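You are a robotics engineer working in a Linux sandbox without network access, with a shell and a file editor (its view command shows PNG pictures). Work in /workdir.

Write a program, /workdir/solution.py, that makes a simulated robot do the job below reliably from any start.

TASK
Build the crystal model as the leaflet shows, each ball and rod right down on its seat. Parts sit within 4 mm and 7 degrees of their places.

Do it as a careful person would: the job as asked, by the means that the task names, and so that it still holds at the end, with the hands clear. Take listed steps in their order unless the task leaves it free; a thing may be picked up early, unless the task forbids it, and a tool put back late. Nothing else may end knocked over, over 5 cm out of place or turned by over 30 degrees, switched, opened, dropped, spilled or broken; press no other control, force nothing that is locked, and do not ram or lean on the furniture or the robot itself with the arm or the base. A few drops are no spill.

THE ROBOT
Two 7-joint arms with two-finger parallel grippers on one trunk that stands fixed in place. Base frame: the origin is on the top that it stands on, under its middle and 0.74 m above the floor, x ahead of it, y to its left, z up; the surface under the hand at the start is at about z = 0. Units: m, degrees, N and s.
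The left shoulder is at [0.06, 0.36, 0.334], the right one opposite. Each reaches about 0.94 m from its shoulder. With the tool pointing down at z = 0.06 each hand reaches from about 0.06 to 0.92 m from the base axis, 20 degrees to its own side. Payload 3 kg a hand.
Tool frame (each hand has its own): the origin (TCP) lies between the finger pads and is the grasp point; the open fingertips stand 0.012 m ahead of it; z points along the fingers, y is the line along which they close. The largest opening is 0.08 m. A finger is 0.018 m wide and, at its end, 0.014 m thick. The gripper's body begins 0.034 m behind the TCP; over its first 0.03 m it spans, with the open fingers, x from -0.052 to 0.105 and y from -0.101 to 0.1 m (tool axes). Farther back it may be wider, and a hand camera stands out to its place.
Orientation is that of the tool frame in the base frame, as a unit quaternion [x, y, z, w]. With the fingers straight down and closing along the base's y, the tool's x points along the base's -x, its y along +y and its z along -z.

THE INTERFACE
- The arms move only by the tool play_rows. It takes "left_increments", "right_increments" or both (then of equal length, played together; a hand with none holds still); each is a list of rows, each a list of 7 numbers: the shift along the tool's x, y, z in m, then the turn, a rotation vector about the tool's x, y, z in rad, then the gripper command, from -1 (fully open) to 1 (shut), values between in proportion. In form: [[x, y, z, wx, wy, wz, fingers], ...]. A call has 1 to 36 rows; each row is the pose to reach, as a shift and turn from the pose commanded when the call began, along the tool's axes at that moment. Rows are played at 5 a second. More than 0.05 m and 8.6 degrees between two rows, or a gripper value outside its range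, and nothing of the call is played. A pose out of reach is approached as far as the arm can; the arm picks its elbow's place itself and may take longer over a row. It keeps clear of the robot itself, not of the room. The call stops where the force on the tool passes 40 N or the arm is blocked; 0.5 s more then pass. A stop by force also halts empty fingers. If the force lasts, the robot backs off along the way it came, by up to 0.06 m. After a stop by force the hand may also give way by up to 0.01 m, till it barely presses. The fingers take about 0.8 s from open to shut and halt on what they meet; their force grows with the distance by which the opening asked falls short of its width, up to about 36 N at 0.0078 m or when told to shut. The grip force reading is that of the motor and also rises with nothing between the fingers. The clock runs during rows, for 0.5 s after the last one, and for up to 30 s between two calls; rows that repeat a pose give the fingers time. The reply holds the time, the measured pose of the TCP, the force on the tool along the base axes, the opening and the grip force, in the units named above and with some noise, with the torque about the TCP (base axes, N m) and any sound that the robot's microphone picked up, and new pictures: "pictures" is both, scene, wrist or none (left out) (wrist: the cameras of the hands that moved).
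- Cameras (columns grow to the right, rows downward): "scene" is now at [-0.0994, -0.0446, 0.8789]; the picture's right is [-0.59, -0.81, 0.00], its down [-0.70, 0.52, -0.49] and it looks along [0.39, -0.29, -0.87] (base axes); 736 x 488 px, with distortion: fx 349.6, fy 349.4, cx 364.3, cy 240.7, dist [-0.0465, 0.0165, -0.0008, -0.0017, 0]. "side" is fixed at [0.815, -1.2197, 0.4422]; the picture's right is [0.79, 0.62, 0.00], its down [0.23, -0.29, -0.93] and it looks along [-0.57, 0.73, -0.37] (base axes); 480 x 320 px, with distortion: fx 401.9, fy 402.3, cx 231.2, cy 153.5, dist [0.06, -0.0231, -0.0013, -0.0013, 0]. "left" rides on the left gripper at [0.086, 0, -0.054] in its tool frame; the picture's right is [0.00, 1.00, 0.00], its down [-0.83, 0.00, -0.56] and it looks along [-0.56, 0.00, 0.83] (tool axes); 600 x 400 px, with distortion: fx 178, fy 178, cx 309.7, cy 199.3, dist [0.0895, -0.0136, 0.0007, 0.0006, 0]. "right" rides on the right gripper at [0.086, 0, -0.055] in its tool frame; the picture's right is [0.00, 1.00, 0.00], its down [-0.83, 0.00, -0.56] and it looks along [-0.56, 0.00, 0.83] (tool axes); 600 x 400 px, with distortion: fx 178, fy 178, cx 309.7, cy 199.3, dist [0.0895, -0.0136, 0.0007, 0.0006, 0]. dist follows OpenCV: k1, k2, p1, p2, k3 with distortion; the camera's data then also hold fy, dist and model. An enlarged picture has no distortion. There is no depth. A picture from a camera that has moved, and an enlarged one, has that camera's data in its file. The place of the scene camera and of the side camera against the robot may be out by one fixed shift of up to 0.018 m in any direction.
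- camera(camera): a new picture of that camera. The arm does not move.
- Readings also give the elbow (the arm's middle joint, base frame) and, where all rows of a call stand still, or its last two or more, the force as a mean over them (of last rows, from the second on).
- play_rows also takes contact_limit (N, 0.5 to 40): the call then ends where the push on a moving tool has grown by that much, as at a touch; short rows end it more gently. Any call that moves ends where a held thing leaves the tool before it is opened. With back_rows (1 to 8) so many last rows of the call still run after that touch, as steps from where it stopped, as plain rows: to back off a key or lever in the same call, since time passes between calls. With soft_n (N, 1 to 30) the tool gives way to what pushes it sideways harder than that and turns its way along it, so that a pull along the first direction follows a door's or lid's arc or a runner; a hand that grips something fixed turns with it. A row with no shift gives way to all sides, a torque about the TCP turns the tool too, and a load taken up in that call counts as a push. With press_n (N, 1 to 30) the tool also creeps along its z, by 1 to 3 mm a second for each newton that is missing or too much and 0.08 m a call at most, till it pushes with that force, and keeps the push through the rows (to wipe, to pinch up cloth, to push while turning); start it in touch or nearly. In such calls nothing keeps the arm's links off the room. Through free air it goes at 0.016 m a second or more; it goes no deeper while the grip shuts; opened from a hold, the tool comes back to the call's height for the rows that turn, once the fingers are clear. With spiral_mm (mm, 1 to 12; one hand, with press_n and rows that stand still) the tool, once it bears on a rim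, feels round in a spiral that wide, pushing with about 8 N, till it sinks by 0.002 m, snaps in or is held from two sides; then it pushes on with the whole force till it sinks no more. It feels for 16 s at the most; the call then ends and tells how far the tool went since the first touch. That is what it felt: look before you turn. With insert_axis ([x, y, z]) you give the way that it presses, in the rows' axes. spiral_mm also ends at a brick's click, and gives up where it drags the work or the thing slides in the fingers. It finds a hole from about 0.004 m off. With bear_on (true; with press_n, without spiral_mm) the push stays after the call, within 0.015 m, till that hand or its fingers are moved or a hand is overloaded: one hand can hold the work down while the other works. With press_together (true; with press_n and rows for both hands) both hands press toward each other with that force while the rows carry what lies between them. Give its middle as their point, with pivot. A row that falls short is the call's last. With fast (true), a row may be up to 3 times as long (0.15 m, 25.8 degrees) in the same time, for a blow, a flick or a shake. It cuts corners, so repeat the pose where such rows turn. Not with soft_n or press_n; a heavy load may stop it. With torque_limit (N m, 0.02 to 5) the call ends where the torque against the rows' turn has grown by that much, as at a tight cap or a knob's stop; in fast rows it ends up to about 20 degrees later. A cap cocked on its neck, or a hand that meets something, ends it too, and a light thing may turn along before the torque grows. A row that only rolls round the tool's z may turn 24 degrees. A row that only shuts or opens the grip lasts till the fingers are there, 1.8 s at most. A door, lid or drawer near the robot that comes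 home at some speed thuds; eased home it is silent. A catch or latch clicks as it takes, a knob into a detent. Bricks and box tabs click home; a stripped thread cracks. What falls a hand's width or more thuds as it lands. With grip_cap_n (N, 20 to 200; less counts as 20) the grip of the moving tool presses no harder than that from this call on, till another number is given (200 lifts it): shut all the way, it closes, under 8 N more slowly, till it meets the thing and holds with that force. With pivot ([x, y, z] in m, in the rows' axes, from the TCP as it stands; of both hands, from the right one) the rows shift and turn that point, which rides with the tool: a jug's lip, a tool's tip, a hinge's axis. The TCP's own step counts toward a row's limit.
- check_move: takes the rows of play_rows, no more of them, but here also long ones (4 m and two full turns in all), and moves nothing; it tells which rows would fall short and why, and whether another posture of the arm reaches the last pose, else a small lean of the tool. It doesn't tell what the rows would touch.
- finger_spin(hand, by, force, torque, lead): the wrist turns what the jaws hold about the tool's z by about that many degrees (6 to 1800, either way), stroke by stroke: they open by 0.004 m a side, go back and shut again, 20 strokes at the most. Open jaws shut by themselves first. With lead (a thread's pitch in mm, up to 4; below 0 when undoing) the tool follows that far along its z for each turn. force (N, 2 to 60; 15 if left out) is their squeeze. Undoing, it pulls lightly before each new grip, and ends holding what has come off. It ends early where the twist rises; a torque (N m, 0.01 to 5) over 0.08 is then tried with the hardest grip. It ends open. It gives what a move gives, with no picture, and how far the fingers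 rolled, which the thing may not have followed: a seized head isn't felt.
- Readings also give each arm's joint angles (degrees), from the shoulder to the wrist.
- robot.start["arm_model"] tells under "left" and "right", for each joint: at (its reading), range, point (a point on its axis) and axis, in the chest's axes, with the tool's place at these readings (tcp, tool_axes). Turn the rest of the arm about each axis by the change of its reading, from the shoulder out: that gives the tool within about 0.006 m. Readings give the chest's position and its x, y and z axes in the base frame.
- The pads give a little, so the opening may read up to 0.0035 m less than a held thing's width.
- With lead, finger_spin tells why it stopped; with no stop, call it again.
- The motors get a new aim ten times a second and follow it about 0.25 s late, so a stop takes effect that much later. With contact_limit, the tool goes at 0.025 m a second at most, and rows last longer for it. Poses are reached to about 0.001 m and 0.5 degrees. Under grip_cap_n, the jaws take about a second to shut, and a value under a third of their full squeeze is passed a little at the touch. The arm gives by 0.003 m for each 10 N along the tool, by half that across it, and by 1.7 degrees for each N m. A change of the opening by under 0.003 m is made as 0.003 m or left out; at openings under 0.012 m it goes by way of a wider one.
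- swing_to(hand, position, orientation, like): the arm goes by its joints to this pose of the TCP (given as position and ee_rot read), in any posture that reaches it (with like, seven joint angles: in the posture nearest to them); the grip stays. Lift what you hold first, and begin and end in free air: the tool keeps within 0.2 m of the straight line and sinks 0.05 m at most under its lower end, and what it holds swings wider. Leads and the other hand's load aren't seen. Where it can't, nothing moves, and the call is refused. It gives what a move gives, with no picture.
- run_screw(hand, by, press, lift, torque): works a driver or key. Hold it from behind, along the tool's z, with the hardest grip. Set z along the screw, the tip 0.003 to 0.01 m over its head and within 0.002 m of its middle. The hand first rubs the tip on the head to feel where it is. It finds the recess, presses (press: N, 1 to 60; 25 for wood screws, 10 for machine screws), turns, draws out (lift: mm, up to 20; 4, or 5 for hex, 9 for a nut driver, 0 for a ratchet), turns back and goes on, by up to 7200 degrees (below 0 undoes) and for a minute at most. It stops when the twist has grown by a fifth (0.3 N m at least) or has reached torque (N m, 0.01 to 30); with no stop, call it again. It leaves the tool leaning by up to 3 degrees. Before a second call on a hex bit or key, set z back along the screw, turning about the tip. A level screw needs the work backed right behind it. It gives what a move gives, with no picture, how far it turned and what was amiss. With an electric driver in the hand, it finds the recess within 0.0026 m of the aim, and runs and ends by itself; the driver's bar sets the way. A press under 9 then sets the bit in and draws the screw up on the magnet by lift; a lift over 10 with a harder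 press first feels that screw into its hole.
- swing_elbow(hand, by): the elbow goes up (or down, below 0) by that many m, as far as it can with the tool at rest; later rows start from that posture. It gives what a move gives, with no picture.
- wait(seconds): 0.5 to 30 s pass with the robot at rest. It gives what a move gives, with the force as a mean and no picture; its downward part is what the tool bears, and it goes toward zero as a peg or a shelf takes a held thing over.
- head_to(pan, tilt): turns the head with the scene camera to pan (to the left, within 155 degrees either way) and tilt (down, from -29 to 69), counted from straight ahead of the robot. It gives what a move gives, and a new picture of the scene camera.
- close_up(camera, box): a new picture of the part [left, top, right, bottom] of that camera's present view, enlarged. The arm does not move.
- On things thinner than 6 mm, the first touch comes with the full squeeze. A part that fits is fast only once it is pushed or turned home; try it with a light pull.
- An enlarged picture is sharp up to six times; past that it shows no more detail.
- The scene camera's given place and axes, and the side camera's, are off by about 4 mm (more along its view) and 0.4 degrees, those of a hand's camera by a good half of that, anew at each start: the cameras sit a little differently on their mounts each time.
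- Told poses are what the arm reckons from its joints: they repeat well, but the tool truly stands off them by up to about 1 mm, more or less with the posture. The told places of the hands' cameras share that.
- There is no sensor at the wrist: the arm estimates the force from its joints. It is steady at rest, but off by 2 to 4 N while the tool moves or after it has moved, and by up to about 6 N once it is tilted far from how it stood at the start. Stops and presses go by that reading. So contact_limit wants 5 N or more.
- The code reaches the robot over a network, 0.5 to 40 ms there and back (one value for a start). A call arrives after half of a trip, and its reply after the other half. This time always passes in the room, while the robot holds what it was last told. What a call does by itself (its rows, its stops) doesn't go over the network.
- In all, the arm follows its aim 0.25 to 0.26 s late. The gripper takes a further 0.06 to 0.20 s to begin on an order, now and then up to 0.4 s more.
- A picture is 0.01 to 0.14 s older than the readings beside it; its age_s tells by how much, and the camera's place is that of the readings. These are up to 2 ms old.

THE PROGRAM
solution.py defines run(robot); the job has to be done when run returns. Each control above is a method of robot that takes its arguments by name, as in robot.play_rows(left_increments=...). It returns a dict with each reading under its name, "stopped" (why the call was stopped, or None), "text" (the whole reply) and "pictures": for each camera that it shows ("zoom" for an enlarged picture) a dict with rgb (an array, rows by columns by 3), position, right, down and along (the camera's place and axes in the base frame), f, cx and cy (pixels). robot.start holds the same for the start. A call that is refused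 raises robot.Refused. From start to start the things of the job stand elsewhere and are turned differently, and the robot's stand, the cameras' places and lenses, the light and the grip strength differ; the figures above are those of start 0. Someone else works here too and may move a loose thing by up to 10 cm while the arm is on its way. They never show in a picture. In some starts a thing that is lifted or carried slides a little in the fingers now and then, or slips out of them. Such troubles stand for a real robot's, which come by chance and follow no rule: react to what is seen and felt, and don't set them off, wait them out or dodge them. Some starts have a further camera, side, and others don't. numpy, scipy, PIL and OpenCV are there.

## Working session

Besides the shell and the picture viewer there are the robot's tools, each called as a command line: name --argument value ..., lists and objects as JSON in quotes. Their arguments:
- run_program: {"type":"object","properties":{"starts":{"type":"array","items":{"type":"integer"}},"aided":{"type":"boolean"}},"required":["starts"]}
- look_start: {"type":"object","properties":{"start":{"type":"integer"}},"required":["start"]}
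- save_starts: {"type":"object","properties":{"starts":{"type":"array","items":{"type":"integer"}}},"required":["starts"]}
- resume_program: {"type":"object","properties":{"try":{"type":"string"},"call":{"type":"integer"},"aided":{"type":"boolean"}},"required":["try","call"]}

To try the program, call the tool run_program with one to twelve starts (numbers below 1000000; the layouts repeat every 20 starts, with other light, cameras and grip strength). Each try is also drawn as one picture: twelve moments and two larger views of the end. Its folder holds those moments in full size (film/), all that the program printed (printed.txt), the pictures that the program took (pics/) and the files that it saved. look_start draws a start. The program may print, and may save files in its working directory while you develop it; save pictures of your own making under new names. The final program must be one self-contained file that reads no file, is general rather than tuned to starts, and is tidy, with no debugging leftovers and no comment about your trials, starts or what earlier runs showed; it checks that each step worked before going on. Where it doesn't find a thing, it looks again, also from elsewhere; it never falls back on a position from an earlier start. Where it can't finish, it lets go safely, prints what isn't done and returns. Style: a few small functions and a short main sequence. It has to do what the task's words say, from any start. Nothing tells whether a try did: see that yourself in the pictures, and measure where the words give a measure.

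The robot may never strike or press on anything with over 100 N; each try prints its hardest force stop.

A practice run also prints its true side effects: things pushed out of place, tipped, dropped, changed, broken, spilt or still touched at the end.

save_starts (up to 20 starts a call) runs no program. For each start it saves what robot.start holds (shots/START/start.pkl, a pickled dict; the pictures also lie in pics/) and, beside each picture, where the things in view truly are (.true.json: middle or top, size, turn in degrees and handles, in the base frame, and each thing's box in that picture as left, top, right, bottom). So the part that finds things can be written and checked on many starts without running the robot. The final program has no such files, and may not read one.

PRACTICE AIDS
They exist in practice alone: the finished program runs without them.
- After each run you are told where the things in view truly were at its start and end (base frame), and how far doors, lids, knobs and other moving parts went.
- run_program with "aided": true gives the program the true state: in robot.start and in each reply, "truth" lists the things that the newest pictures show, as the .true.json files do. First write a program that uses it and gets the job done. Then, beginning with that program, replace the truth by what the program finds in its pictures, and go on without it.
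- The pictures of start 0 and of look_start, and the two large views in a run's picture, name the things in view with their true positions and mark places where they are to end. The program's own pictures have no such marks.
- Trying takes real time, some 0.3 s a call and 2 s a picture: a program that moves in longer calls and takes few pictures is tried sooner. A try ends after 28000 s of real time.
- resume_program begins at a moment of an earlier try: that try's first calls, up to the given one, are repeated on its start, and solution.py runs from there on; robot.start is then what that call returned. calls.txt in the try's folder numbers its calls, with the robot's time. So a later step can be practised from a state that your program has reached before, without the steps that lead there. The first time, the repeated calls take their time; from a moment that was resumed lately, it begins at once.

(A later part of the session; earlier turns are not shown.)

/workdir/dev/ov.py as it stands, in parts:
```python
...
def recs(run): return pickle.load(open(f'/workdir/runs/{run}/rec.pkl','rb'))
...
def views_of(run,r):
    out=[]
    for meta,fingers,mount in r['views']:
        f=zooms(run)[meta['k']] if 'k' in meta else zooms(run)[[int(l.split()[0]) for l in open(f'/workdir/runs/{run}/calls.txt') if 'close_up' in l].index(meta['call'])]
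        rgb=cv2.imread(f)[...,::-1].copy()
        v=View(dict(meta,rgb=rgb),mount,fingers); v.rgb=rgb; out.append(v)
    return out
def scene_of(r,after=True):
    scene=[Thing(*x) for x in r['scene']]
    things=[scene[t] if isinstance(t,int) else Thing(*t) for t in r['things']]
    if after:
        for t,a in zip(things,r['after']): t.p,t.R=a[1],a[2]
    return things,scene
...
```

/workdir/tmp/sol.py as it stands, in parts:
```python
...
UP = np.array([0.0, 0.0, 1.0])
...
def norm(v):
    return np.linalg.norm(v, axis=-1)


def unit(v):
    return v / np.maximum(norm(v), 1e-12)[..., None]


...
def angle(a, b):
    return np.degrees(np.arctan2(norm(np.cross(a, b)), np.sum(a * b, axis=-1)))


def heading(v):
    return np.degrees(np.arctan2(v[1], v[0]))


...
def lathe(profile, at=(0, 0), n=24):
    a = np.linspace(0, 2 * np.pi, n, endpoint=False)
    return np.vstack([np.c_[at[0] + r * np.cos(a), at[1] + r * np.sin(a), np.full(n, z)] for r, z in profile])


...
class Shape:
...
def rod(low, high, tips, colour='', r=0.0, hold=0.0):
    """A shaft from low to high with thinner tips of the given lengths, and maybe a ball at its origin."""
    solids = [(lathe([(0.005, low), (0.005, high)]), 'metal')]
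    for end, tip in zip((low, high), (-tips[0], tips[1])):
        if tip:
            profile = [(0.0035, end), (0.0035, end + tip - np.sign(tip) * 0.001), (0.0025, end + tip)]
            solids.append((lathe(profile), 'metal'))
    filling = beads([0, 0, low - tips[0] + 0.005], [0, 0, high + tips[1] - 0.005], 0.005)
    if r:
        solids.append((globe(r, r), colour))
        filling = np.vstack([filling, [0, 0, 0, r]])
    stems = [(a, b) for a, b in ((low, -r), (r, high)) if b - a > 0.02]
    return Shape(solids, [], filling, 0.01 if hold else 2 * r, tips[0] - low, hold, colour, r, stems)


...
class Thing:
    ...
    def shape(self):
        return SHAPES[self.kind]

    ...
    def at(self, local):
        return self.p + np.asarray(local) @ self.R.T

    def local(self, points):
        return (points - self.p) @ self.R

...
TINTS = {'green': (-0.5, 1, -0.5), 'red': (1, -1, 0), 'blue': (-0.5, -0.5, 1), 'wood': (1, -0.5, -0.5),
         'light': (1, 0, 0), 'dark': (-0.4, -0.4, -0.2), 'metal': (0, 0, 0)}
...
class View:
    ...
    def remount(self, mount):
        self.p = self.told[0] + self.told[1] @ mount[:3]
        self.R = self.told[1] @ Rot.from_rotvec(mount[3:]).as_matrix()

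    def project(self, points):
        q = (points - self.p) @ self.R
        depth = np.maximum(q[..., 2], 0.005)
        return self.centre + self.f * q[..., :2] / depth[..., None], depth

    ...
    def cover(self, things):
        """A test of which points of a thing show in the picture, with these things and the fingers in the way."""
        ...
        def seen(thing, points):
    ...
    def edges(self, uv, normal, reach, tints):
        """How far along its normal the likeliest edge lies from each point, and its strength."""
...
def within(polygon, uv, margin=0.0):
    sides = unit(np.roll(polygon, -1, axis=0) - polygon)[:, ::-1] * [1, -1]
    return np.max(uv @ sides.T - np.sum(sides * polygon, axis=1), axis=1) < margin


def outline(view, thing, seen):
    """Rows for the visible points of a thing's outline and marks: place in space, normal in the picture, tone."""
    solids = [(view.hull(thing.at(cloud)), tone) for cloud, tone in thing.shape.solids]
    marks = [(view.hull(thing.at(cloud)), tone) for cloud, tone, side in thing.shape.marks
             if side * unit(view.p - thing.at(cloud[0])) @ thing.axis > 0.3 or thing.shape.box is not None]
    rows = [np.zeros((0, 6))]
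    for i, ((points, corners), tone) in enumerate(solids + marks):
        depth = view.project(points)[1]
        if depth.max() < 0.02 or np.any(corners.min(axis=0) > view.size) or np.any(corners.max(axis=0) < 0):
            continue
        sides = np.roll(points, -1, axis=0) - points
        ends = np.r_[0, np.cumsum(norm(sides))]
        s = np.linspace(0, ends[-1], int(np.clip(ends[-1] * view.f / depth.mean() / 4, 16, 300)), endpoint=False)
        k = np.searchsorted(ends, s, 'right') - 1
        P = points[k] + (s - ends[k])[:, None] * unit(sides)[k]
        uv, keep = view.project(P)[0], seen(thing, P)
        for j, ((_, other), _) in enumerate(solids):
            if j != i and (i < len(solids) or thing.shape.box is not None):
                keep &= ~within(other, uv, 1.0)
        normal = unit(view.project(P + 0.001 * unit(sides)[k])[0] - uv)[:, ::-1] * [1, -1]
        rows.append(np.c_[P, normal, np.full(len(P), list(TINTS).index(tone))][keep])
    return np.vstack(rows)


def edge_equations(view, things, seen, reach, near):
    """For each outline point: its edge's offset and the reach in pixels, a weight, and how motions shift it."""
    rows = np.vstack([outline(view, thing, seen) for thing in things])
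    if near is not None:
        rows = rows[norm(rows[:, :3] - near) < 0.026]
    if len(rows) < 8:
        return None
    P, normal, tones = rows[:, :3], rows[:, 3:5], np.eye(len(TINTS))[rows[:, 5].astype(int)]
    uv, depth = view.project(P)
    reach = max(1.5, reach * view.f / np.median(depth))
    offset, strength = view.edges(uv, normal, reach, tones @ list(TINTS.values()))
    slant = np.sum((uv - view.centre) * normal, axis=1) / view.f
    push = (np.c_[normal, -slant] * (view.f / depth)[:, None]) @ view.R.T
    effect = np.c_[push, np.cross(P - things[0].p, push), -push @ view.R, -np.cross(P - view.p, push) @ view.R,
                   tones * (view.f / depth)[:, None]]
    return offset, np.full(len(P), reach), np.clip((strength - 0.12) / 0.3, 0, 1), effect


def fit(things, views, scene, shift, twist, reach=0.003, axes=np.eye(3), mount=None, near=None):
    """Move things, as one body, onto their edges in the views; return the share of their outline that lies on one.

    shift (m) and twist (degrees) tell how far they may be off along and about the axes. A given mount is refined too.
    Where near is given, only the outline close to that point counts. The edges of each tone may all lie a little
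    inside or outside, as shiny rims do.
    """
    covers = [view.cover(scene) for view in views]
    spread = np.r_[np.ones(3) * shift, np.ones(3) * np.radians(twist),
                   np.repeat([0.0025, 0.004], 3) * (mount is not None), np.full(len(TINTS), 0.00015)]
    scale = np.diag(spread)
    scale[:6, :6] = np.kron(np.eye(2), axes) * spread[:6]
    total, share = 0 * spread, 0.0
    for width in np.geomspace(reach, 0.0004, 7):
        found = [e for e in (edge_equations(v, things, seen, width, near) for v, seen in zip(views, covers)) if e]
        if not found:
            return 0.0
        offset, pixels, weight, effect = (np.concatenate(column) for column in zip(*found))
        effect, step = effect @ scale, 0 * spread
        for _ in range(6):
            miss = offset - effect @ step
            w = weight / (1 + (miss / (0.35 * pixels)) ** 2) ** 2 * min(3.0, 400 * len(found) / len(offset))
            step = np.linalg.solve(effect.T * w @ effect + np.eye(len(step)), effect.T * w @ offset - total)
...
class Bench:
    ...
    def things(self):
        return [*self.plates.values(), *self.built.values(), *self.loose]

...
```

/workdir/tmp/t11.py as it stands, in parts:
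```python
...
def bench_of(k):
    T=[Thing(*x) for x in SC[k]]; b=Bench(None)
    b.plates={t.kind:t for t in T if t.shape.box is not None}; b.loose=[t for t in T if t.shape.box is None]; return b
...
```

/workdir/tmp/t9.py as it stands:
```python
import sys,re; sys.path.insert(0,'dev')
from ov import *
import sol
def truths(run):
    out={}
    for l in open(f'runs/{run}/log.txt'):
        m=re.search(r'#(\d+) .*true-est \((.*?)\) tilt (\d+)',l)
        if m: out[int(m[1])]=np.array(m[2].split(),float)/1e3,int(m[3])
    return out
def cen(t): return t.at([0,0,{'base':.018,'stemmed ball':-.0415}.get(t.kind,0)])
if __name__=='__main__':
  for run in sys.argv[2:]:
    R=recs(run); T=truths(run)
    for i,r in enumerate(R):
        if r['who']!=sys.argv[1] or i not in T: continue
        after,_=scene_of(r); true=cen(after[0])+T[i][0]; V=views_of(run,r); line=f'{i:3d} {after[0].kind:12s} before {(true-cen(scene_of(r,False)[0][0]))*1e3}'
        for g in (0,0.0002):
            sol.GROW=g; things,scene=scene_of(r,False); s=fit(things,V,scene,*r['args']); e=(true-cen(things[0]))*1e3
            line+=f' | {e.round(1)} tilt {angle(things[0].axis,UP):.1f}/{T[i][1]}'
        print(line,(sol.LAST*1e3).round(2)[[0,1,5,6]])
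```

View /workdir/tmp/a.png

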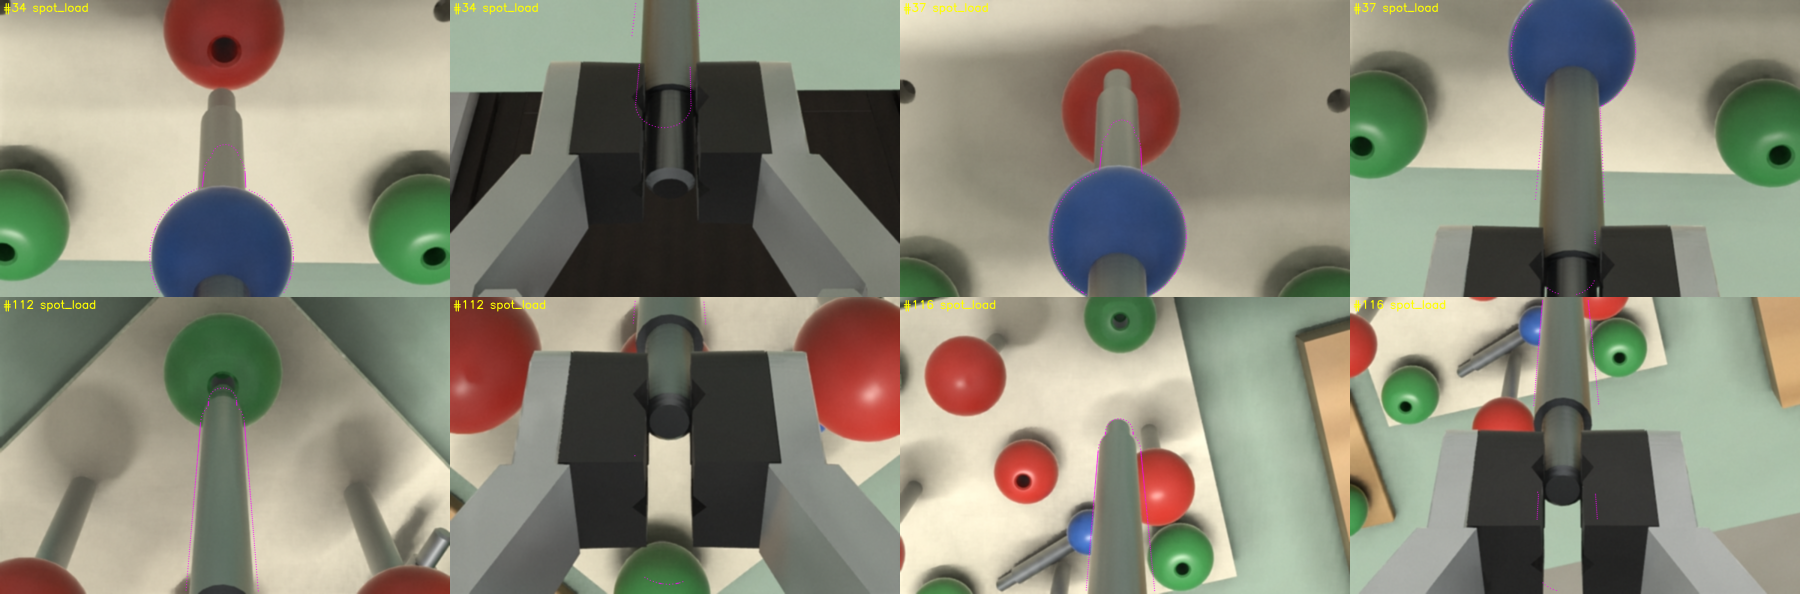

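```bash
cd /workdir; grep -B2 -E "short" runs/014_start5/log.txt | grep -E "play [0-9]+ (12|25)|short" | cut -c1-125 | sed -e 's/ q \[.*//' | head -64; python3 -c "import cv2; print(cv2.__version__, hasattr(cv2,'createLineSegmentDetector'))"; grep -h -o "stopped.*" runs/014_start5/calls.txt | head -3; grep -E "contact|touch" runs/014_start5/log.txt | head -2 | cut -c150-500
```

```text
[  27   35.6]   check right hand would fall short: row 18, 19, 20, 21, 22, 23 (row 18: joint 2, 4 at its end (1 is at the sho
[  46   73.0]   play 6 12 (238.6 -423.7 48.2) err (0.5 -0.1 2.8) tip (0.4 -0.1 2.8) F [-0.6, -1.1, 2.6] gap 0.0357
[  46   73.0]   short 0.8
[  70   98.2]   play 6 12 (236.4 -561.9 43.2) err (0.3 -0.4 2.8) tip (0.3 -0.5 2.8) F [-0.2, 1.3, 4.1] gap 0.0357
[  70   98.2]   short 0.8
[  93  123.4]   play 6 12 (307.3 -490.2 49.7) err (0.0 -0.1 2.9) tip (0.2 -0.2 2.9) F [-3.4, -0.6, 2.6] gap 0.0333
[  93  123.4]   short 0.9
[ 116  154.0]   play 6 12 (375.2 -420.2 48.0) err (-0.3 -0.5 3.4) tip (-0.3 -0.4 3.4) F [-1.9, -0.2, 1.6] gap 0.0367
[ 116  154.0]   short 1.4
[ 140  178.0]   play 6 12 (376.8 -560.2 48.4) err (0.4 0.2 2.9) tip (0.3 0.2 2.9) F [-2.9, -0.3, 12.4] gap 0.0364
[ 140  178.0]   short 0.9
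[ 167  206.4]   play 7 12 (308.2 -491.1 155.7) err (0.9 -0.2 3.1) tip (0.7 -0.4 3.1) F [-3.1, -0.3, 9.6] gap 0.0101
[ 167  206.4]   short 1.1
[ 194  235.2]   play 6 12 (236.2 -495.7 125.3) err (0.2 0.1 12.4) tip (0.2 -0.1 12.4) F [-2.2, -0.8, 2.1] gap 0.0339
[ 195  236.4]   play 5 25 (236.3 -495.9 124.9) err (0.3 -0.1 12.0) tip (-0.3 0.7 12.0) F [-2.3, 0.6, 2.3] gap 0.0339
[ 195  236.4]   short 10.0
[ 207  242.5]   play 6 12 (236.4 -493.9 113.6) err (0.2 0.1 0.9) tip (0.2 0.1 0.9) F [-1.8, 1.0, 3.2] gap 0.0339
[ 207  242.5]   short -1.1
[ 235  271.7]   play 6 12 (304.9 -420.8 114.7) err (0.0 0.6 0.6) tip (0.2 0.7 0.6) F [0.4, 1.3, 4.8] gap 0.0339
[ 235  271.7]   short -1.4
[ 262  298.1]   play 6 12 (306.6 -561.2 115.1) err (0.2 -0.5 1.7) tip (0.3 -0.4 1.7) F [-2.9, -0.1, 7.0] gap 0.0339
[ 262  298.1]   short -0.3
[ 289  324.8]   play 6 12 (376.0 -490.6 114.9) err (0.7 -0.1 1.7) tip (0.9 0.3 1.7) F [-2.3, -1.3, 6.6] gap 0.0339
[ 289  324.8]   short -0.3
[ 315  350.7]   play 7 12 (233.7 -421.3 166.7) err (-0.1 0.2 11.6) tip (0.1 0.4 11.6) F [0.6, -0.4, 2.1] gap 0.0095
[ 316  352.1]   play 4 25 (234.2 -421.5 156.1) err (0.4 -0.0 1.0) tip (0.9 -0.8 1.0) F [0.7, 0.0, 4.1] gap 0.0095
[ 316  352.1]   short -1.0
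[ 344  383.8]   play 7 12 (238.7 -562.9 149.7) err (-0.3 -0.5 4.6) tip (-0.5 -0.7 4.6) F [-2.9, 0.7, 2.1] gap 0.0101
[ 345  384.9]   play 3 25 (239.5 -563.0 149.3) err (0.5 -0.6 4.2) tip (-0.2 -0.9 4.2) F [-2.4, 0.6, 15.6] gap 0.0101
[ 345  384.9]   short 2.2
[ 357  391.9]   play 7 12 (239.1 -562.5 149.7) err (-0.4 -0.1 2.6) tip (-0.6 0.6 2.6) F [-3.2, 0.5, 8.3] gap 0.0101
[ 357  391.9]   short 0.6
[ 383  414.8]   play 7 12 (377.4 -420.1 149.3) err (0.0 0.2 3.4) tip (-0.1 0.3 3.4) F [-1.8, 0.3, 10.6] gap 0.0101
[ 383  414.8]   short 1.4
[ 410  440.6]   play 7 12 (378.1 -561.3 148.7) err (0.1 -0.4 2.5) tip (0.0 -0.2 2.5) F [-1.4, 0.2, 2.2] gap 0.0095
[ 410  440.6]   short 0.5
[ 443  467.3]   play 7 12 (305.7 -420.6 172.5) err (0.3 0.2 3.0) tip (0.2 0.1 3.4) F [0.1, -0.1, 2.7] gap 0.0066
[ 443  467.3]   short 1.4
[ 468  493.3]   play 6 12 (240.3 -419.5 186.5) err (0.7 -0.3 0.4) tip (0.7 -0.3 0.4) F [-0.9, 1.1, 7.2] gap 0.0357
[ 468  493.3]   short -1.6
[ 490  520.0]   play 6 12 (238.4 -564.2 188.2) err (0.4 -1.1 2.2) tip (0.3 -1.1 2.2) F [-1.0, -1.2, 7.9] gap 0.0364
[ 490  520.0]   short 0.2
[ 512  545.5]   play 7 12 (306.5 -491.8 189.1) err (0.4 -0.5 2.0) tip (0.4 -0.7 2.0) F [-1.6, 0.2, 7.9] gap 0.0339
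[ 512  545.5]   short 0.0
[ 534  570.5]   play 6 12 (375.6 -421.5 189.5) err (0.8 -0.3 2.4) tip (0.8 -0.4 2.4) F [-1.1, 1.6, 6.8] gap 0.0353
[ 534  570.5]   short 0.4
[ 556  596.9]   play 6 12 (378.9 -560.2 188.6) err (1.4 -0.6 2.9) tip (1.4 -0.5 2.9) F [-0.6, 1.1, 9.4] gap 0.0364
[ 556  596.9]   short 0.9
4.12.0 True
```

```bash
cd /workdir; grep -E "TROUBLE|STOCK|TOOK|PUT|short|check" runs/014_start6/log.txt | cut -c1-200 | head -70
```

```text
[  26   35.3]   check right hand would fall short: row 18, 19, 20, 21, 22, 23 (row 18: joint 2, 4, 7 at its end (1 is at the shoulder); short by 0.004 m and 76.0 degrees; another posture of the arm re
[  26   35.3] #2 STOCK cpu 11.4 mount (-0.4 1.3 -1.2 3.5 -1.9 0.2) {'green ball': 8, 'red ball': 2, 'stemmed ball': 4, 'centre rod': 1, 'corner rod': 4, 'frame': 1} built 0 []
[  34   61.3] TOOK green ball cpu 2.0 posture [  0.51 -53.49   8.46   0.     0.31  -0.  ] load (1.0 -0.0 7.9)
[  45   72.7]   short 0.2
[  48   75.6] PUT green ball 1 cpu 0.4 posture [  0.2  -19.68 -10.22   0.     0.3   -0.  ]
[  57   89.1] TOOK green ball cpu 1.9 posture [  0.47 -49.97   4.95  -0.     0.     0.  ] load (0.3 0.0 2.7)
[  69  100.9]   short 0.3
[  72  104.4] PUT green ball 2 cpu 0.4 posture [  0.29 -44.93  -0.4    0.    -0.07   0.  ]
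[  81  118.8] TOOK red ball cpu 0.8 posture [  0.55 -56.42 101.45  -0.     0.    -0.  ] load (0.1 0.0 3.6)
[  93  130.0]   short 0.7
[  96  134.3] PUT red ball 3 cpu 0.5 posture [  0.29 -25.09 100.39  -0.    -0.04   0.  ]
[ 105  148.1] TOOK green ball cpu 1.8 posture [  0.42 -45.38  60.56   0.     0.    -0.  ] load (0.2 -0.0 8.3)
[ 117  157.8]   short 1.0
[ 120  160.8] PUT green ball 4 cpu 0.4 posture [ 0.33 -7.74 67.48  0.   -0.01  0.  ]
[ 129  174.6] TROUBLE in take : the green ball slipped out of the fingers
[ 147  194.2] #28 STOCK cpu 8.6 mount (-0.4 1.3 -1.2 3.5 -1.9 0.2) {'green ball': 5, 'red ball': 1, 'stemmed ball': 4, 'centre rod': 1, 'corner rod': 4, 'frame': 1} built 4 [('green ball', '(381.5 -87
[ 155  219.2] TOOK green ball cpu 1.8 posture [  0.5  -44.83 -15.33  -0.     0.    -0.  ] load (0.2 -0.0 8.4)
[ 166  226.3]   short 0.6
[ 169  229.7] PUT green ball 5 cpu 0.4 posture [  0.39 -28.18 -16.84  -0.    -0.01   0.  ]
[ 178  241.3] TOOK centre rod cpu 0.4 posture [ 0.3  26.08  3.95 -0.    0.17 -0.  ] load (-6.7 0.0 43.5)
[ 191  251.0]   short 1.3
[ 195  254.4] PUT centre rod 6 cpu 0.7 posture [  0.29 -25.07  10.08  -0.     0.18  -0.  ]
[ 204  268.1] TOOK stemmed ball cpu 0.8 posture [ 0.33  6.77 98.18  0.01 -0.59 -0.  ] load (0.3 0.0 2.6)
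[ 218  279.9]   short 0.3
[ 222  283.6] PUT stemmed ball 7 cpu 0.7 posture [  0.24 -34.97 110.    -0.    -0.6    0.  ]
[ 232  297.3] TROUBLE in take : the stemmed ball slipped out of the fingers
[ 251  318.8] #52 STOCK cpu 9.4 mount (-0.4 1.3 -1.2 3.5 -1.9 0.2) {'green ball': 4, 'red ball': 1, 'stemmed ball': 3, 'centre rod': 0, 'corner rod': 4, 'frame': 1} built 7 [('green ball', '(381.5 -87
[ 260  343.5] TOOK stemmed ball cpu 0.9 posture [ 0.34 17.13 73.11  0.    0.31 -0.  ] load (-0.5 0.0 3.3)
[ 273  352.0]   short -1.0
[ 277  354.9] PUT stemmed ball 8 cpu 0.7 posture [  0.26 -12.36  72.69   0.     0.3   -0.  ]
[ 286  365.6] TOOK stemmed ball cpu 0.7 posture [ 0.36 24.34 20.39 -0.01  0.17 -0.  ] load (0.4 0.0 3.0)
[ 300  377.5]   short 7.8
[ 313  384.9]   short 7.8
[ 326  392.1]   short 8.1
[ 339  399.5]   short 6.1
[ 352  407.3]   short 5.8
[ 353  408.9] TROUBLE in put : the stemmed ball did not go onto its seat
[ 370  430.8] #92 STOCK cpu 8.4 mount (-0.4 1.3 -1.2 3.5 -1.9 0.2) {'green ball': 4, 'red ball': 1, 'stemmed ball': 1, 'centre rod': 0, 'corner rod': 4, 'frame': 1} built 8 [('green ball', '(381.8 -87
[ 384  453.0]   short 5.4
[ 397  460.5]   short 5.1
[ 410  468.1]   short 4.3
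[ 423  475.8]   short 3.3
[ 436  483.5]   short 2.3
[ 437  485.0] TROUBLE in put : the stemmed ball did not go onto its seat
[ 453  505.5] #123 STOCK cpu 8.0 mount (-0.4 1.3 -1.2 3.5 -1.9 0.2) {'green ball': 4, 'red ball': 1, 'stemmed ball': 1, 'centre rod': 0, 'corner rod': 4, 'frame': 1} built 8 [('green ball', '(381.6 -8
[ 466  526.6]   short 1.3
[ 470  529.5] TROUBLE in put : the stemmed ball does not sit on its seat
[ 487  548.1] #131 STOCK cpu 9.3 mount (-0.4 1.3 -1.2 3.5 -1.9 0.2) {'green ball': 4, 'red ball': 1, 'stemmed ball': 2, 'centre rod': 0, 'corner rod': 4, 'frame': 1} built 9 [('green ball', '(381.7 -8
[ 488  548.1]   check right hand would fall short: row 16, 17, 18, 19, 20, 21, 22, 23, 24, 25, 26, 27, 28 (row 16: the arm would meet the robot's body; short by 0.0 m and 40.0 degrees; another posture
[ 489  548.1]   check right hand would fall short: row 16, 17, 18, 19, 20, 21, 22, 23, 24, 25, 26, 27, 28 (row 16: the arm would meet the robot's body; short by 0.0 m and 40.0 degrees; another posture
[ 498  569.8] TOOK stemmed ball cpu 0.7 posture [ 0.35 36.38 23.71 -0.01  0.32 -0.  ] load (0.1 0.0 8.1)
[ 511  580.7]   short 11.2
[ 523  586.5]   short 11.6
[ 535  592.6]   short -0.4
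[ 539  595.9] PUT stemmed ball 10 cpu 1.6 posture [  0.36 -18.85  19.03   0.43   1.65  -0.  ]
[ 549  613.1] TOOK corner rod cpu 0.7 posture [  0.21  10.63 139.21  -0.01  -0.59  -0.  ] load (21.5 0.0 35.8)
[ 563  623.4]   short 0.8
[ 567  626.8] PUT corner rod 11 cpu 0.6 posture [  0.2  -19.17 138.88   0.    -0.56  -0.  ]
[ 576  638.1] TOOK corner rod cpu 0.8 posture [ 0.3  47.16 42.75  0.    0.17 -0.  ] load (-6.4 0.0 41.3)
[ 591  655.1]   short 2.8
[ 603  661.3]   short 19.8
[ 615  667.9]   short 1.8
[ 619  671.2] PUT corner rod 12 cpu 2.3 posture [  0.29 -44.55  44.78  -0.01   0.17  -0.  ]
[ 628  682.5] TOOK corner rod cpu 0.6 posture [ 0.26 38.11 21.87 -0.01  0.18 -0.  ] load (-6.5 0.0 41.6)
[ 642  692.6]   short 1.9
[ 646  695.5] PUT corner rod 13 cpu 0.8 posture [ 0.33 -7.9  23.    0.    0.17 -0.  ]
[ 655  705.7] TOOK corner rod cpu 0.5 posture [ 0.23 26.15  3.89  0.01  0.32 -0.  ] load (-11.8 -0.0 39.8)
[ 668  718.2]   short 1.5
[ 672  721.5] PUT corner rod 14 cpu 0.9 posture [  0.39 -28.16  -1.62   0.01   0.31  -0.  ]
[ 683  732.4] TOOK frame cpu 0.3 posture [  0.49 -58.34 -28.07  -0.     0.26  -0.  ] load (-2.6 -70.3 10.4)
```

```bash
cd /workdir; cp -r src tmp/src_v1; python3 - <<'E'
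import re
s=open('src/b_vision.py').read()
s=s.replace('''    """Rows for the visible points of a thing's outline and marks: place in space, normal in the picture, tone."""''',
'''    """Rows for the visible points of a thing's outline and marks: place, normal in the picture, tone and piece."""''')
s=s.replace("rows = [np.zeros((0, 6))]","rows = [np.zeros((0, 7))]")
s=s.replace("rows.append(np.c_[P, normal, np.full(len(P), list(TINTS).index(tone))][keep])","rows.append(np.c_[P, normal, np.tile([list(TINTS).index(tone), i], (len(P), 1))][keep])")
a=s.index('def edge_equations'); 
s=s[:a]+'''def edge_equations(view, things, seen, reach, near):
    """For each outline point: its edge's offset and the reach in pixels, its weight, piece, and how motions shift it."""
    rows = np.vstack([outline(view, thing, seen) + np.eye(7)[6] * 100 * i for i, thing in enumerate(things)])
    if near is not None:
        rows = rows[norm(rows[:, :3] - near) < 0.026]
    if len(rows) < 8:
        return None
    P, normal, tones = rows[:, :3], rows[:, 3:5], np.eye(len(TINTS))[rows[:, 5].astype(int)]
    uv, depth = view.project(P)
    zoom = view.f / depth
    reach = max(1.5, reach * np.median(zoom))
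    offset, strength = view.edges(uv, normal, reach, tones @ list(TINTS.values()))
    weight = np.clip((strength - 0.12) / 0.3, 0, 1) * min(1, NEFF / len(P)) / (0.4 ** 2 + (0.00015 * zoom) ** 2)
    slant = np.sum((uv - view.centre) * normal, axis=1) / view.f
    push = (np.c_[normal, -slant] * zoom[:, None]) @ view.R.T
    effect = np.c_[push, np.cross(P - things[0].p, push), -push @ view.R, -np.cross(P - view.p, push) @ view.R,
                   tones * zoom[:, None]]
    return offset, np.full(len(P), reach), weight * (strength > 0.15), rows[:, 6].astype(int), effect


NEFF = 12


def fit(things, views, scene, shift, twist, reach=0.003, axes=np.eye(3), mount=None, near=None):
    """Move things, as one body, onto their edges in the views; return the share of their outline that lies on one.

    shift (m) and twist (degrees) tell how far they may be off along and about the axes. A given mount is refined too.
    Where near is given, only the outline close to that point counts. The edges of each tone may all lie a little
    inside or outside, as shiny rims do. In the share, small pieces count almost as much as large ones.
    """
    covers = [view.cover(scene) for view in views]
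    spread = np.r_[np.ones(3) * shift, np.ones(3) * np.radians(twist),
                   np.repeat([0.0025, 0.004], 3) * (mount is not None), np.full(len(TINTS), 0.00015)]
    scale = np.diag(spread)
    scale[:6, :6] = np.kron(np.eye(2), axes) * spread[:6]
    total = 0 * spread
    for width in np.geomspace(reach, 0.0004, 7):
        found = [e for e in (edge_equations(v, things, seen, width, near) for v, seen in zip(views, covers)) if e]
        if not found:
            return 0.0
        offset, pixels, weight, piece, effect = (np.concatenate(column) for column in zip(*found))
        effect, step = effect @ scale, 0 * spread
        for _ in range(6):
            miss = offset - effect @ step
            w = weight / (1 + (miss / (0.35 * pixels)) ** 2) ** 2
            step = np.linalg.solve(effect.T * w @ effect + np.eye(len(step)), effect.T * w @ offset - total)
        total[:12], motion = total[:12] + step[:12], scale @ step
        pivot, R = things[0].p, Rot.from_rotvec(motion[3:6]).as_matrix()
        for thing in things:
            thing.p, thing.R = pivot + motion[:3] + R @ (thing.p - pivot), R @ thing.R
        if mount is not None:
            mount += motion[6:12]
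            for view in views:
                view.remount(mount)
    return np.average((weight > 0) & (np.abs(miss) < 0.6 * pixels), weights=1 / (np.bincount(piece)[piece] + 20))
'''
open('src/b_vision.py','w').write(s)
E
cat > tmp/t12.py <<'E'
import sys,re; sys.path.insert(0,'dev'); sys.path.insert(0,'tmp')
from ov import *
import sol
from t9 import truths,cen
from collections import defaultdict
who=sys.argv[1]; NE=[float(x) for x in sys.argv[2].split(',')]
out=defaultdict(list)
for run in sys.argv[3:]:
    R=recs(run); T=truths(run)
    for i,r in enumerate(R):
        if r['who']!=who or r['args'][5] is not None: continue
        after,_=scene_of(r); V=views_of(run,r); row=[]
        for n in NE:
            sol.NEFF=n; things,scene=scene_of(r,False); s=fit(things,V,scene,*r['args']); t=things[0]
            foot=lambda t:t.at([0,0,-t.shape.foot])
            row+=[s,norm(foot(t)-foot(after[0]))*1e3,angle(t.axis,UP)]
        out[t.kind].append((run[-7:]+f'#{i}',r['share'],angle(after[0].axis,UP),*row))
for k,v in out.items():
    A=np.array([x[1:] for x in v]); print(k,len(v),'median',np.median(A,0).round(2),'p90',np.percentile(A,90,axis=0).round(2),'p10',np.percentile(A,10,axis=0).round(2))
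    for x in sorted(v,key=lambda x:x[3])[:int(os.environ.get('N',4))]: print('    ',x[0],np.round(x[1:],2))
E
time python3 tmp/t12.py spot_load 12,400 014_start5 014_start17 014_start18 013_start13
```

```text
Traceback (most recent call last):
  File "/workdir/tmp/t12.py", line 11, in <module>
    if r['who']!=who or r['args'][5] is not None: continue
                        ~~~~~~~~~^^^
IndexError: tuple index out of range

real	0m12.867s
user	0m12.700s
sys	0m0.231s
```

```bash
cd /workdir; sed -i "s/r\['args'\]\[5\] is not None/len(r['args'])>5 and r['args'][5] is not None/" tmp/t12.py; time python3 tmp/t12.py spot_load 12,100 014_start5 014_start17 014_start18 013_start13
```

```text
green ball 64 median [0.9  0.43 0.92 0.28 0.33 0.93 0.2  0.46] p90 [0.95 1.51 0.98 0.59 0.67 0.98 0.51 1.31] p10 [0.84 0.18 0.81 0.06 0.1  0.9  0.04 0.18]
     start18#10 [0.82 2.23 0.75 0.66 0.54 0.87 0.17 2.3 ]
     start18#124 [0.84 1.95 0.75 0.49 0.69 0.88 0.13 2.09]
     start17#160 [0.91 1.06 0.79 0.42 0.12 0.94 0.2  1.07]
     start18#28 [0.88 1.08 0.8  0.27 0.3  0.93 0.07 0.69]
red ball 16 median [0.94 0.55 0.93 0.45 0.52 0.95 0.17 0.64] p90 [0.99 3.48 0.99 1.07 1.49 0.99 0.84 3.26] p10 [0.86 0.14 0.78 0.09 0.21 0.9  0.06 0.2 ]
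     start18#130 [0.93 3.55 0.68 0.78 0.55 0.94 0.09 3.31]
     start18#16 [0.87 2.8  0.78 0.56 1.02 0.9  0.07 2.81]
     start17#16 [0.81 2.5  0.78 0.66 1.12 0.88 0.21 2.68]
     start13#16 [0.91 3.64 0.82 0.55 1.49 0.95 0.09 3.39]
centre rod 8 median [1.   0.23 0.99 0.49 0.25 1.   0.22 0.3 ] p90 [1.   0.57 1.   0.86 0.52 1.   0.71 0.51] p10 [0.99 0.1  0.98 0.07 0.18 0.99 0.07 0.13]
     start17#34 [1.   0.56 0.97 0.76 0.69 1.   0.2  0.61]
     start13#34 [0.99 0.29 0.99 0.08 0.3  0.99 0.88 0.42]
     _start5#37 [1.   0.1  0.99 0.49 0.19 0.98 0.09 0.13]
     start17#37 [0.99 0.59 0.99 0.86 0.45 1.   0.64 0.47]
stemmed ball 36 median [0.9  0.35 0.94 0.35 0.49 0.94 0.26 0.47] p90 [0.94 0.9  0.96 0.72 1.2  0.96 0.56 1.09] p10 [0.79 0.09 0.92 0.22 0.12 0.93 0.17 0.1 ]
     start18#58 [0.86 0.61 0.91 0.37 0.66 0.92 0.27 0.64]
     start17#48 [0.82 0.53 0.91 0.53 1.64 0.92 0.51 1.43]
     _start5#56 [0.9  0.58 0.92 0.8  0.4  0.93 0.62 0.41]
     start17#51 [0.74 0.29 0.92 1.06 1.35 0.92 0.96 1.08]
corner rod 44 median [0.95 0.39 0.98 0.84 0.39 0.97 0.65 0.39] p90 [0.98 1.13 0.99 3.64 0.71 1.   2.8  0.87] p10 [0.88 0.16 0.9  0.11 0.12 0.91 0.1  0.11]
     start17#86 [0.88 2.76 0.76 4.4  1.72 0.75 4.61 2.17]
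     _start5#83 [0.8  0.67 0.85 0.82 0.24 0.86 1.59 1.15]
     start17#89 [0.91 0.14 0.86 0.75 0.38 0.86 0.01 0.1 ]
     start17#103 [0.81 0.68 0.87 3.61 0.73 0.86 2.44 0.51]
frame 8 median [0.69 0.45 0.63 0.37 0.46 0.67 0.2  0.46] p90 [0.9  0.68 0.74 2.74 0.78 0.76 2.8  0.79] p10 [0.58 0.09 0.59 0.08 0.37 0.61 0.03 0.33]
     start18#114 [0.62 0.09 0.55 0.3  0.4  0.6  0.34 0.44]
     start13#89 [0.59 0.78 0.61 2.78 0.64 0.64 2.82 0.66]
     start18#112 [0.66 0.64 0.61 0.54 0.44 0.61 0.5  0.4 ]
     start17#138 [0.73 0.45 0.63 0.09 0.49 0.66 0.05 0.48]
real	0m16.208s
user	0m16.221s
sys	0m0.168s
```

```bash
cd /workdir; python3 dev/ov.py 014_start17 4 450 83 86 103 106 2>&1; grep -E "#(8[2-9]|9[0-9]|10[0-9]) spot_(load|part)|short|TOOK corner" runs/014_start17/log.txt | cut -c1-150 | sed -n 11,45p
```

```text
[ 258  278.5]   short 0.2
[ 284  302.0]   short -1.3
[ 297  316.0] TOOK corner rod cpu 0.7 posture [ 0.3  48.54 26.41  0.01  0.32 -0.  ] load (-11.8 -0.0 40.2)
[ 307  325.3] #83 spot_load corner rod share 0.84 d (2.2 0.0 -2.5) rot [ 0.4 -0.  -1.7] tilt 0.7 
[ 312  329.7]   short 7.7
[ 315  331.2] #86 spot_load corner rod share 0.88 d (0.2 0.1 2.9) rot [0.1 2.3 0.3] tilt 2.8 
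[ 320  332.7] #89 spot_load corner rod share 0.91 d (-1.1 -0.1 0.7) rot [ 0.1  0.3 -0.4] tilt 0.1 
[ 324  335.1]   short 21.7
[ 327  336.4] #92 spot_load corner rod share 0.97 d (-1.6 -0.1 1.5) rot [0.  0.5 0.4] tilt 0.5 
[ 332  337.9] #95 spot_load corner rod share 0.99 d (0.7 0.1 -0.2) rot [ 0.1 -0.2 -0.5] tilt 0.3 
[ 337  342.4]   short 1.9
[ 347  353.5] #99 spot_part corner rod share 0.95 d (-0.2 0.1 -0.6) rot [0. 0. 0.] tilt 0.0 
[ 351  359.4] TOOK corner rod cpu 0.6 posture [ 0.26 40.13 34.65 -0.    0.31 -0.  ] load (-12.1 -0.0 39.9)
[ 355  366.0] #100 spot_load corner rod share 0.98 d (6.8 0.4 -5.9) rot [ 0.5 -1.4 -1. ] tilt 1.2 
[ 360  368.6] #103 spot_load corner rod share 0.81 d (-3.3 0.4 2.9) rot [-0.1  0.7 -0.3] tilt 0.7 
[ 365  372.9]   short 3.8
[ 368  374.5] #106 spot_load corner rod share 0.87 d (-1.8 0.2 1.9) rot [-0.   1.5 -0.3] tilt 1.1 
[ 373  375.9] #109 spot_load corner rod share 0.90 d (0.7 -0.3 -0.4) rot [ 0.  -0.2  0.5] tilt 0.3 
[ 377  378.5]   short 20.1
[ 389  384.6]   short 1.8
[ 402  398.0] TOOK corner rod cpu 0.5 posture [ 0.22 28.32  1.5   0.    0.31 -0.  ] load (-11.6 -0.0 40.8)
[ 416  407.7]   short -0.8
[ 429  419.9] TOOK corner rod cpu 0.3 posture [ 0.2  13.19 16.79  0.    0.45 -0.  ] load (-17.0 -0.0 38.6)
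[ 443  431.5]   short 0.2
[ 475  456.9]   short 0.6
[ 500  483.1]   short 0.3
[ 522  507.5]   short 0.2
[ 544  532.4]   short -0.2
[ 566  558.9]   short 0.7
[ 588  583.8]   short 0.9
```

View /workdir/tmp/a.png

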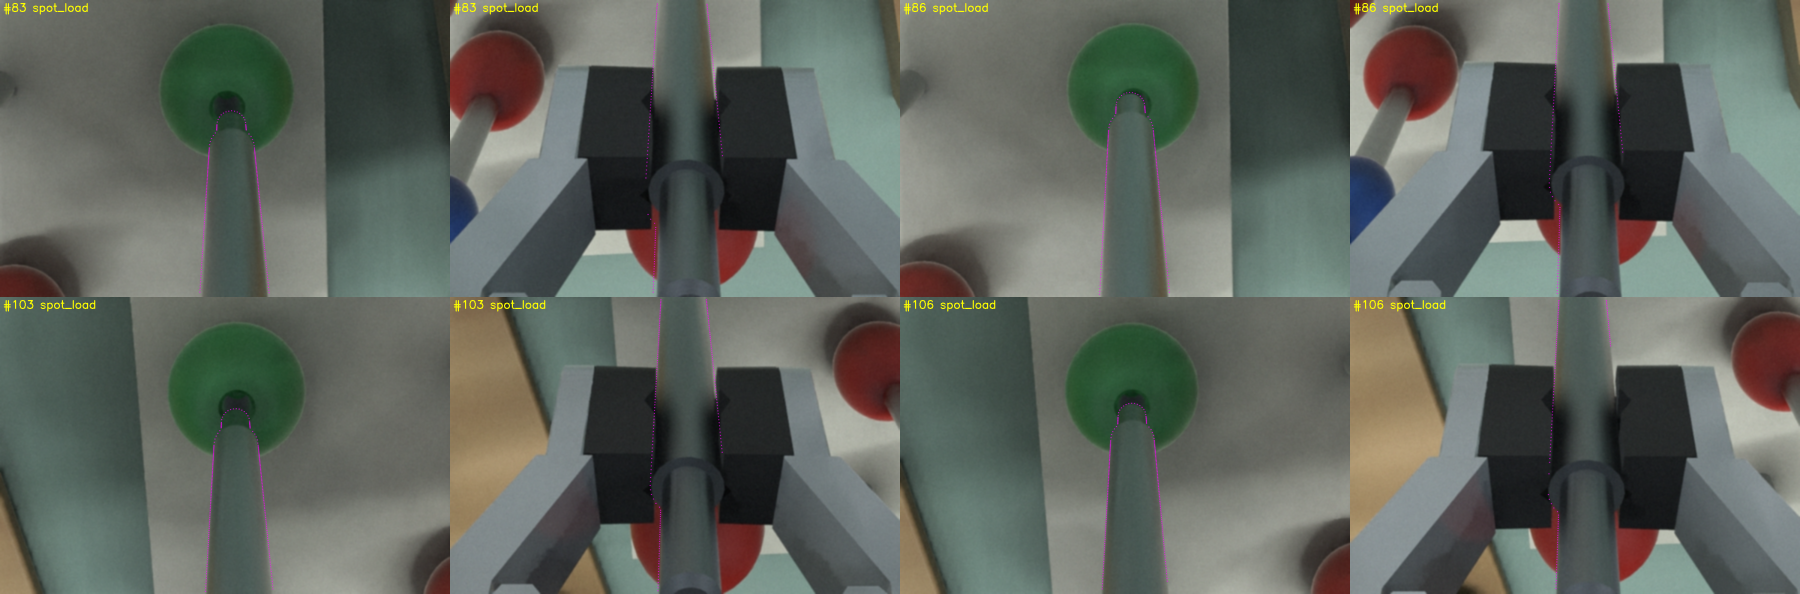

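```bash
cd /workdir; python3 - <<'E'
s=open('src/b_vision.py').read()
a=s.index('def outline'); b=s.index('def edge_equations')
s=s[:a]+'''def outline(view, thing, seen):
    """Rows for the visible points of a thing's outline and marks: place, normal in the picture, tone and piece."""
    shape, rows = thing.shape, [np.zeros((0, 7))]
    hulls = [(cloud[:, 2].mean(), view.hull(thing.at(cloud))[1]) for cloud, _ in shape.solids]
    for i, (cloud, tone, side) in enumerate([(*solid, 0) for solid in shape.solids] + shape.marks):
        if side and shape.box is None and side * unit(view.p - thing.at(cloud[0])) @ thing.axis < 0.3:
            continue
        points, corners = view.hull(thing.at(cloud))
        depth = view.project(points)[1]
        if depth.max() < 0.02 or np.any(corners.min(axis=0) > view.size) or np.any(corners.max(axis=0) < 0):
            continue
        sides = np.roll(points, -1, axis=0) - points
        ends = np.r_[0, np.cumsum(norm(sides))]
        s = np.linspace(0, ends[-1], int(np.clip(ends[-1] * view.f / depth.mean() / 4, 16, 300)), endpoint=False)
        k = np.searchsorted(ends, s, 'right') - 1
        P = points[k] + (s - ends[k])[:, None] * unit(sides)[k]
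        uv, keep = view.project(P)[0], seen(thing, P)
        for j, (z, hull) in enumerate(hulls):
            if j != i and side * (z - cloud[0, 2]) >= 0:
                keep &= ~within(hull, uv, 1.0)
        normal = unit(view.project(P + 0.001 * unit(sides)[k])[0] - uv)[:, ::-1] * [1, -1]
        rows.append(np.c_[P, normal, np.tile([list(TINTS).index(tone), i], (len(P), 1))][keep])
    return np.vstack(rows)


'''+s[b:]
s=s.replace('''    uv, depth = view.project(P)
    zoom = view.f / depth
''','''    uv, depth = view.project(P)
    zoom, piece = view.f / depth, rows[:, 6].astype(int)
''')
s=s.replace('''    weight = np.clip((strength - 0.12) / 0.3, 0, 1) * min(1, NEFF / len(P)) / (0.4 ** 2 + (0.00015 * zoom) ** 2)
''','''    weight = np.clip(strength / 0.3 - 0.5, 0, 1) * NEFF / (np.bincount(piece)[piece] + 30) / (0.16 + (0.00015 * zoom) ** 2)
''')
s=s.replace("weight * (strength > 0.15), rows[:, 6].astype(int), effect","weight, piece, effect")
open('src/b_vision.py','w').write(s)
s=open('src/a_shapes.py').read()
s=s.replace('''    solids = [(lathe([(0.005, low), (0.005, high)]), 'metal')]
''','''    solids, shoulders = [(lathe([(0.005, low), (0.005, high)]), 'metal')], []
''')
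s=s.replace('''            solids.append((lathe(profile), 'metal'))
''','''            solids.append((lathe(profile), 'metal'))
            shoulders += [(lathe([(0.005, end)]), 'metal', np.sign(tip))] * bool(hold)
''')
s=s.replace("return Shape(solids, [], filling, 0.01 if hold","return Shape(solids, shoulders, filling, 0.01 if hold")
open('src/a_shapes.py','w').write(s)
E
time python3 tmp/t12.py spot_load 8,25 014_start5 014_start17 014_start18 013_start13
cat > tmp/t13.py <<'E'
import sys,re; sys.path.insert(0,'dev'); sys.path.insert(0,'tmp')
from ov import *
import sol
from t9 import truths,cen
for run in sys.argv[2:]:
    R=recs(run); r=R[0]; old=R[2]['views'][0][2]; print(run,'old',(old*1e3).round(1))
    for n in map(float,sys.argv[1].split(',')):
        sol.NEFF=n; V=views_of(run,r); m=np.zeros(6)
        for v in V: v.remount(m)
        things,scene=scene_of(r,False)
        for reach in (0.006,0.002): s=fit(things,V,things,(0.005,0.005,0.001),(0,0,2),reach,mount=m)
        print('      ',n,(m*1e3).round(1),round(s,2),(things[0].p*1e3).round(1))
E
python3 tmp/t13.py 8,25,100 014_start5 014_start17 014_start18 014_start6
```

```text
green ball 64 median [0.9  0.43 0.93 0.27 0.38 0.93 0.23 0.44] p90 [0.95 1.51 0.98 0.57 1.02 0.98 0.54 1.36] p10 [0.84 0.18 0.86 0.07 0.14 0.91 0.06 0.18]
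     start18#124 [0.84 1.95 0.79 0.36 1.2  0.88 0.17 2.05]
     _start5#6 [0.82 0.88 0.8  0.29 0.86 0.75 0.35 0.23]
     start18#10 [0.82 2.23 0.84 0.4  1.56 0.88 0.17 2.32]
     start13#28 [0.84 0.24 0.84 0.12 0.21 0.93 0.22 0.74]
red ball 16 median [0.94 0.55 0.95 0.34 0.52 0.96 0.18 0.61] p90 [0.99 3.48 0.99 0.91 2.33 0.99 0.9  3.19] p10 [0.86 0.14 0.9  0.09 0.21 0.9  0.07 0.23]
     start18#16 [0.87 2.8  0.88 0.27 1.91 0.9  0.07 2.75]
     start17#16 [0.81 2.5  0.89 0.38 2.01 0.89 0.24 2.59]
     start18#130 [0.93 3.55 0.9  0.41 2.2  0.94 0.13 3.17]
     start18#18 [0.85 0.57 0.91 0.47 0.27 0.91 0.45 0.25]
centre rod 8 median [1.   0.23 0.99 0.23 0.28 0.99 0.12 0.31] p90 [1.   0.57 1.   0.46 0.54 1.   0.42 0.57] p10 [0.99 0.1  0.98 0.1  0.15 0.97 0.05 0.13]
     start18#37 [1.   0.1  0.96 0.06 0.15 0.97 0.02 0.12]
     start18#34 [1.   0.18 0.98 0.17 0.16 0.98 0.13 0.17]
     _start5#37 [1.   0.1  0.99 0.17 0.16 0.97 0.07 0.13]
     start13#34 [0.99 0.29 0.99 0.63 0.33 0.99 0.92 0.42]
stemmed ball 36 median [0.9  0.35 0.94 0.32 0.42 0.94 0.3  0.45] p90 [0.94 0.9  0.96 0.62 1.01 0.96 0.64 1.12] p10 [0.79 0.09 0.92 0.19 0.12 0.92 0.18 0.1 ]
     start17#48 [0.82 0.53 0.83 0.49 0.33 0.89 0.32 1.27]
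     start17#51 [0.74 0.29 0.84 0.24 0.35 0.91 0.94 1.13]
     start18#58 [0.86 0.61 0.91 0.35 0.65 0.91 0.33 0.65]
     start17#45 [0.8  1.42 0.92 1.34 0.49 0.92 1.29 0.34]
corner rod 44 median [0.95 0.39 0.98 0.93 0.28 0.98 0.88 0.3 ] p90 [0.98 1.13 0.99 3.86 0.51 0.99 3.33 0.64] p10 [0.88 0.16 0.92 0.05 0.09 0.89 0.13 0.09]
     _start5#83 [0.8  0.67 0.77 1.28 0.49 0.82 1.6  0.99]
     _start5#91 [0.9  3.13 0.8  1.04 0.93 0.8  2.35 0.98]
     start17#103 [0.81 0.68 0.85 2.9  0.2  0.87 2.36 0.31]
     start17#86 [0.88 2.76 0.85 4.42 0.36 0.84 4.34 0.48]
frame 8 median [0.69 0.45 0.65 0.2  0.44 0.67 0.25 0.44] p90 [0.9  0.68 0.77 2.77 0.76 0.77 2.78 0.76] p10 [0.58 0.09 0.61 0.04 0.28 0.61 0.06 0.36]
     start18#114 [0.62 0.09 0.57 0.32 0.4  0.6  0.34 0.43]
     start13#89 [0.59 0.78 0.62 2.83 0.62 0.64 2.82 0.61]
     start18#112 [0.66 0.64 0.63 0.44 0.42 0.62 0.45 0.41]
     start17#138 [0.73 0.45 0.63 0.09 0.45 0.66 0.07 0.46]
014_start5 old [ 0.4  0.3 -0.1 -2.1  0.8  0.9]
       8.0 [ 0.4  0.6  0.  -1.5  0.8  1.1] 0.94 [ 306.7 -490.7   -0.3]
       25.0 [ 0.4  0.5  0.1 -1.6  0.7  1.1] 0.93 [ 306.7 -490.7   -0.4]
       100.0 [ 0.4  0.5  0.1 -1.6  0.7  1.1] 0.93 [ 306.7 -490.7   -0.4]
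014_start17 old [-1.9  1.  -2.6 -4.3  2.9 -6.8]
       8.0 [-1.7  1.2 -2.2 -3.7  2.7 -6.8] 0.91 [ 328.6 -498.2   -0.8]
       25.0 [-1.7  1.1 -2.4 -4.1  2.7 -6.8] 0.9 [ 328.6 -498.2   -0.6]
       100.0 [-1.7  1.1 -2.4 -4.   2.6 -6.9] 0.91 [ 328.6 -498.2   -0.6]
014_start18 old [-1.5 -1.7  2.8 -1.3 -3.4 -1.4]
       8.0 [-1.5 -1.4  2.9 -0.8 -3.5 -1.4] 0.92 [ 398.  -539.7   -0.1]
       25.0 [-1.4 -1.3  3.  -0.3 -3.6 -1.4] 0.91 [ 398.  -539.7   -0.2]
       100.0 [-1.4 -1.2  3.  -0.3 -3.7 -1.5] 0.91 [ 398.  -539.7   -0.2]
014_start6 old [-0.4  1.3 -1.2  3.5 -1.9  0.2]
       8.0 [-0.3  1.6 -0.9  4.2 -1.9  0.2] 0.94 [ 326.3 -485.6   -0.5]
       25.0 [-0.3  1.6 -0.9  4.2 -1.9  0.2] 0.93 [ 326.3 -485.6   -0.5]
       100.0 [-0.4  1.6 -1.   4.1 -1.9  0.2] 0.93 [ 326.3 -485.7   -0.5]
real	0m16.282s
user	0m16.344s
sys	0m0.140s
```

```bash
cd /workdir; sed -i 's/^NEFF = 12/NEFF = 15/' src/b_vision.py; python3 dev/ov.py 014_start18 2 800 112 -g 1.4; python3 - <<'E'
import sys; sys.path.insert(0,'/workdir/tmp')
from t11 import *
for k in range(0,20,3):
    b=bench_of(k); T=b.plates['tray']; f=[t for t in b.loose if t.kind=='frame'][0]
    print(k,T.local(f.p),round(heading(T.R[:,0]),1),round(heading(f.R[:,0]),1),np.round([T.local(t.p)[:2] for t in b.loose if t.kind=='green ball'][:3],3).tolist())
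E
```

```text
0 [-0.0579  0.0004  0.0206] -2.5 87.6 [[0.115, -0.054], [0.115, 0.054], [0.06, -0.0]]
3 [-0.0585 -0.0001  0.0209] -2.2 88.0 [[0.06, 0.0], [0.114, 0.055], [0.06, 0.054]]
6 [-0.0582  0.      0.0205] 3.5 3.6 [[0.06, 0.054], [0.06, 0.108], [0.06, 0.0]]
9 [-0.0585  0.0002  0.021 ] 3.2 3.2 [[0.114, 0.108], [0.06, 0.054], [0.059, 0.109]]
12 [-0.0582 -0.0001  0.0212] 0.8 0.8 [[0.115, 0.054], [0.115, 0.108], [0.06, -0.0]]
15 [-0.0602  0.0001  0.0202] -1.9 -1.9 [[0.114, 0.054], [0.114, 0.108], [0.114, -0.054]]
18 [-0.0585  0.0002  0.0222] 3.2 3.2 [[0.059, 0.108], [0.114, 0.108], [0.059, 0.054]]
```

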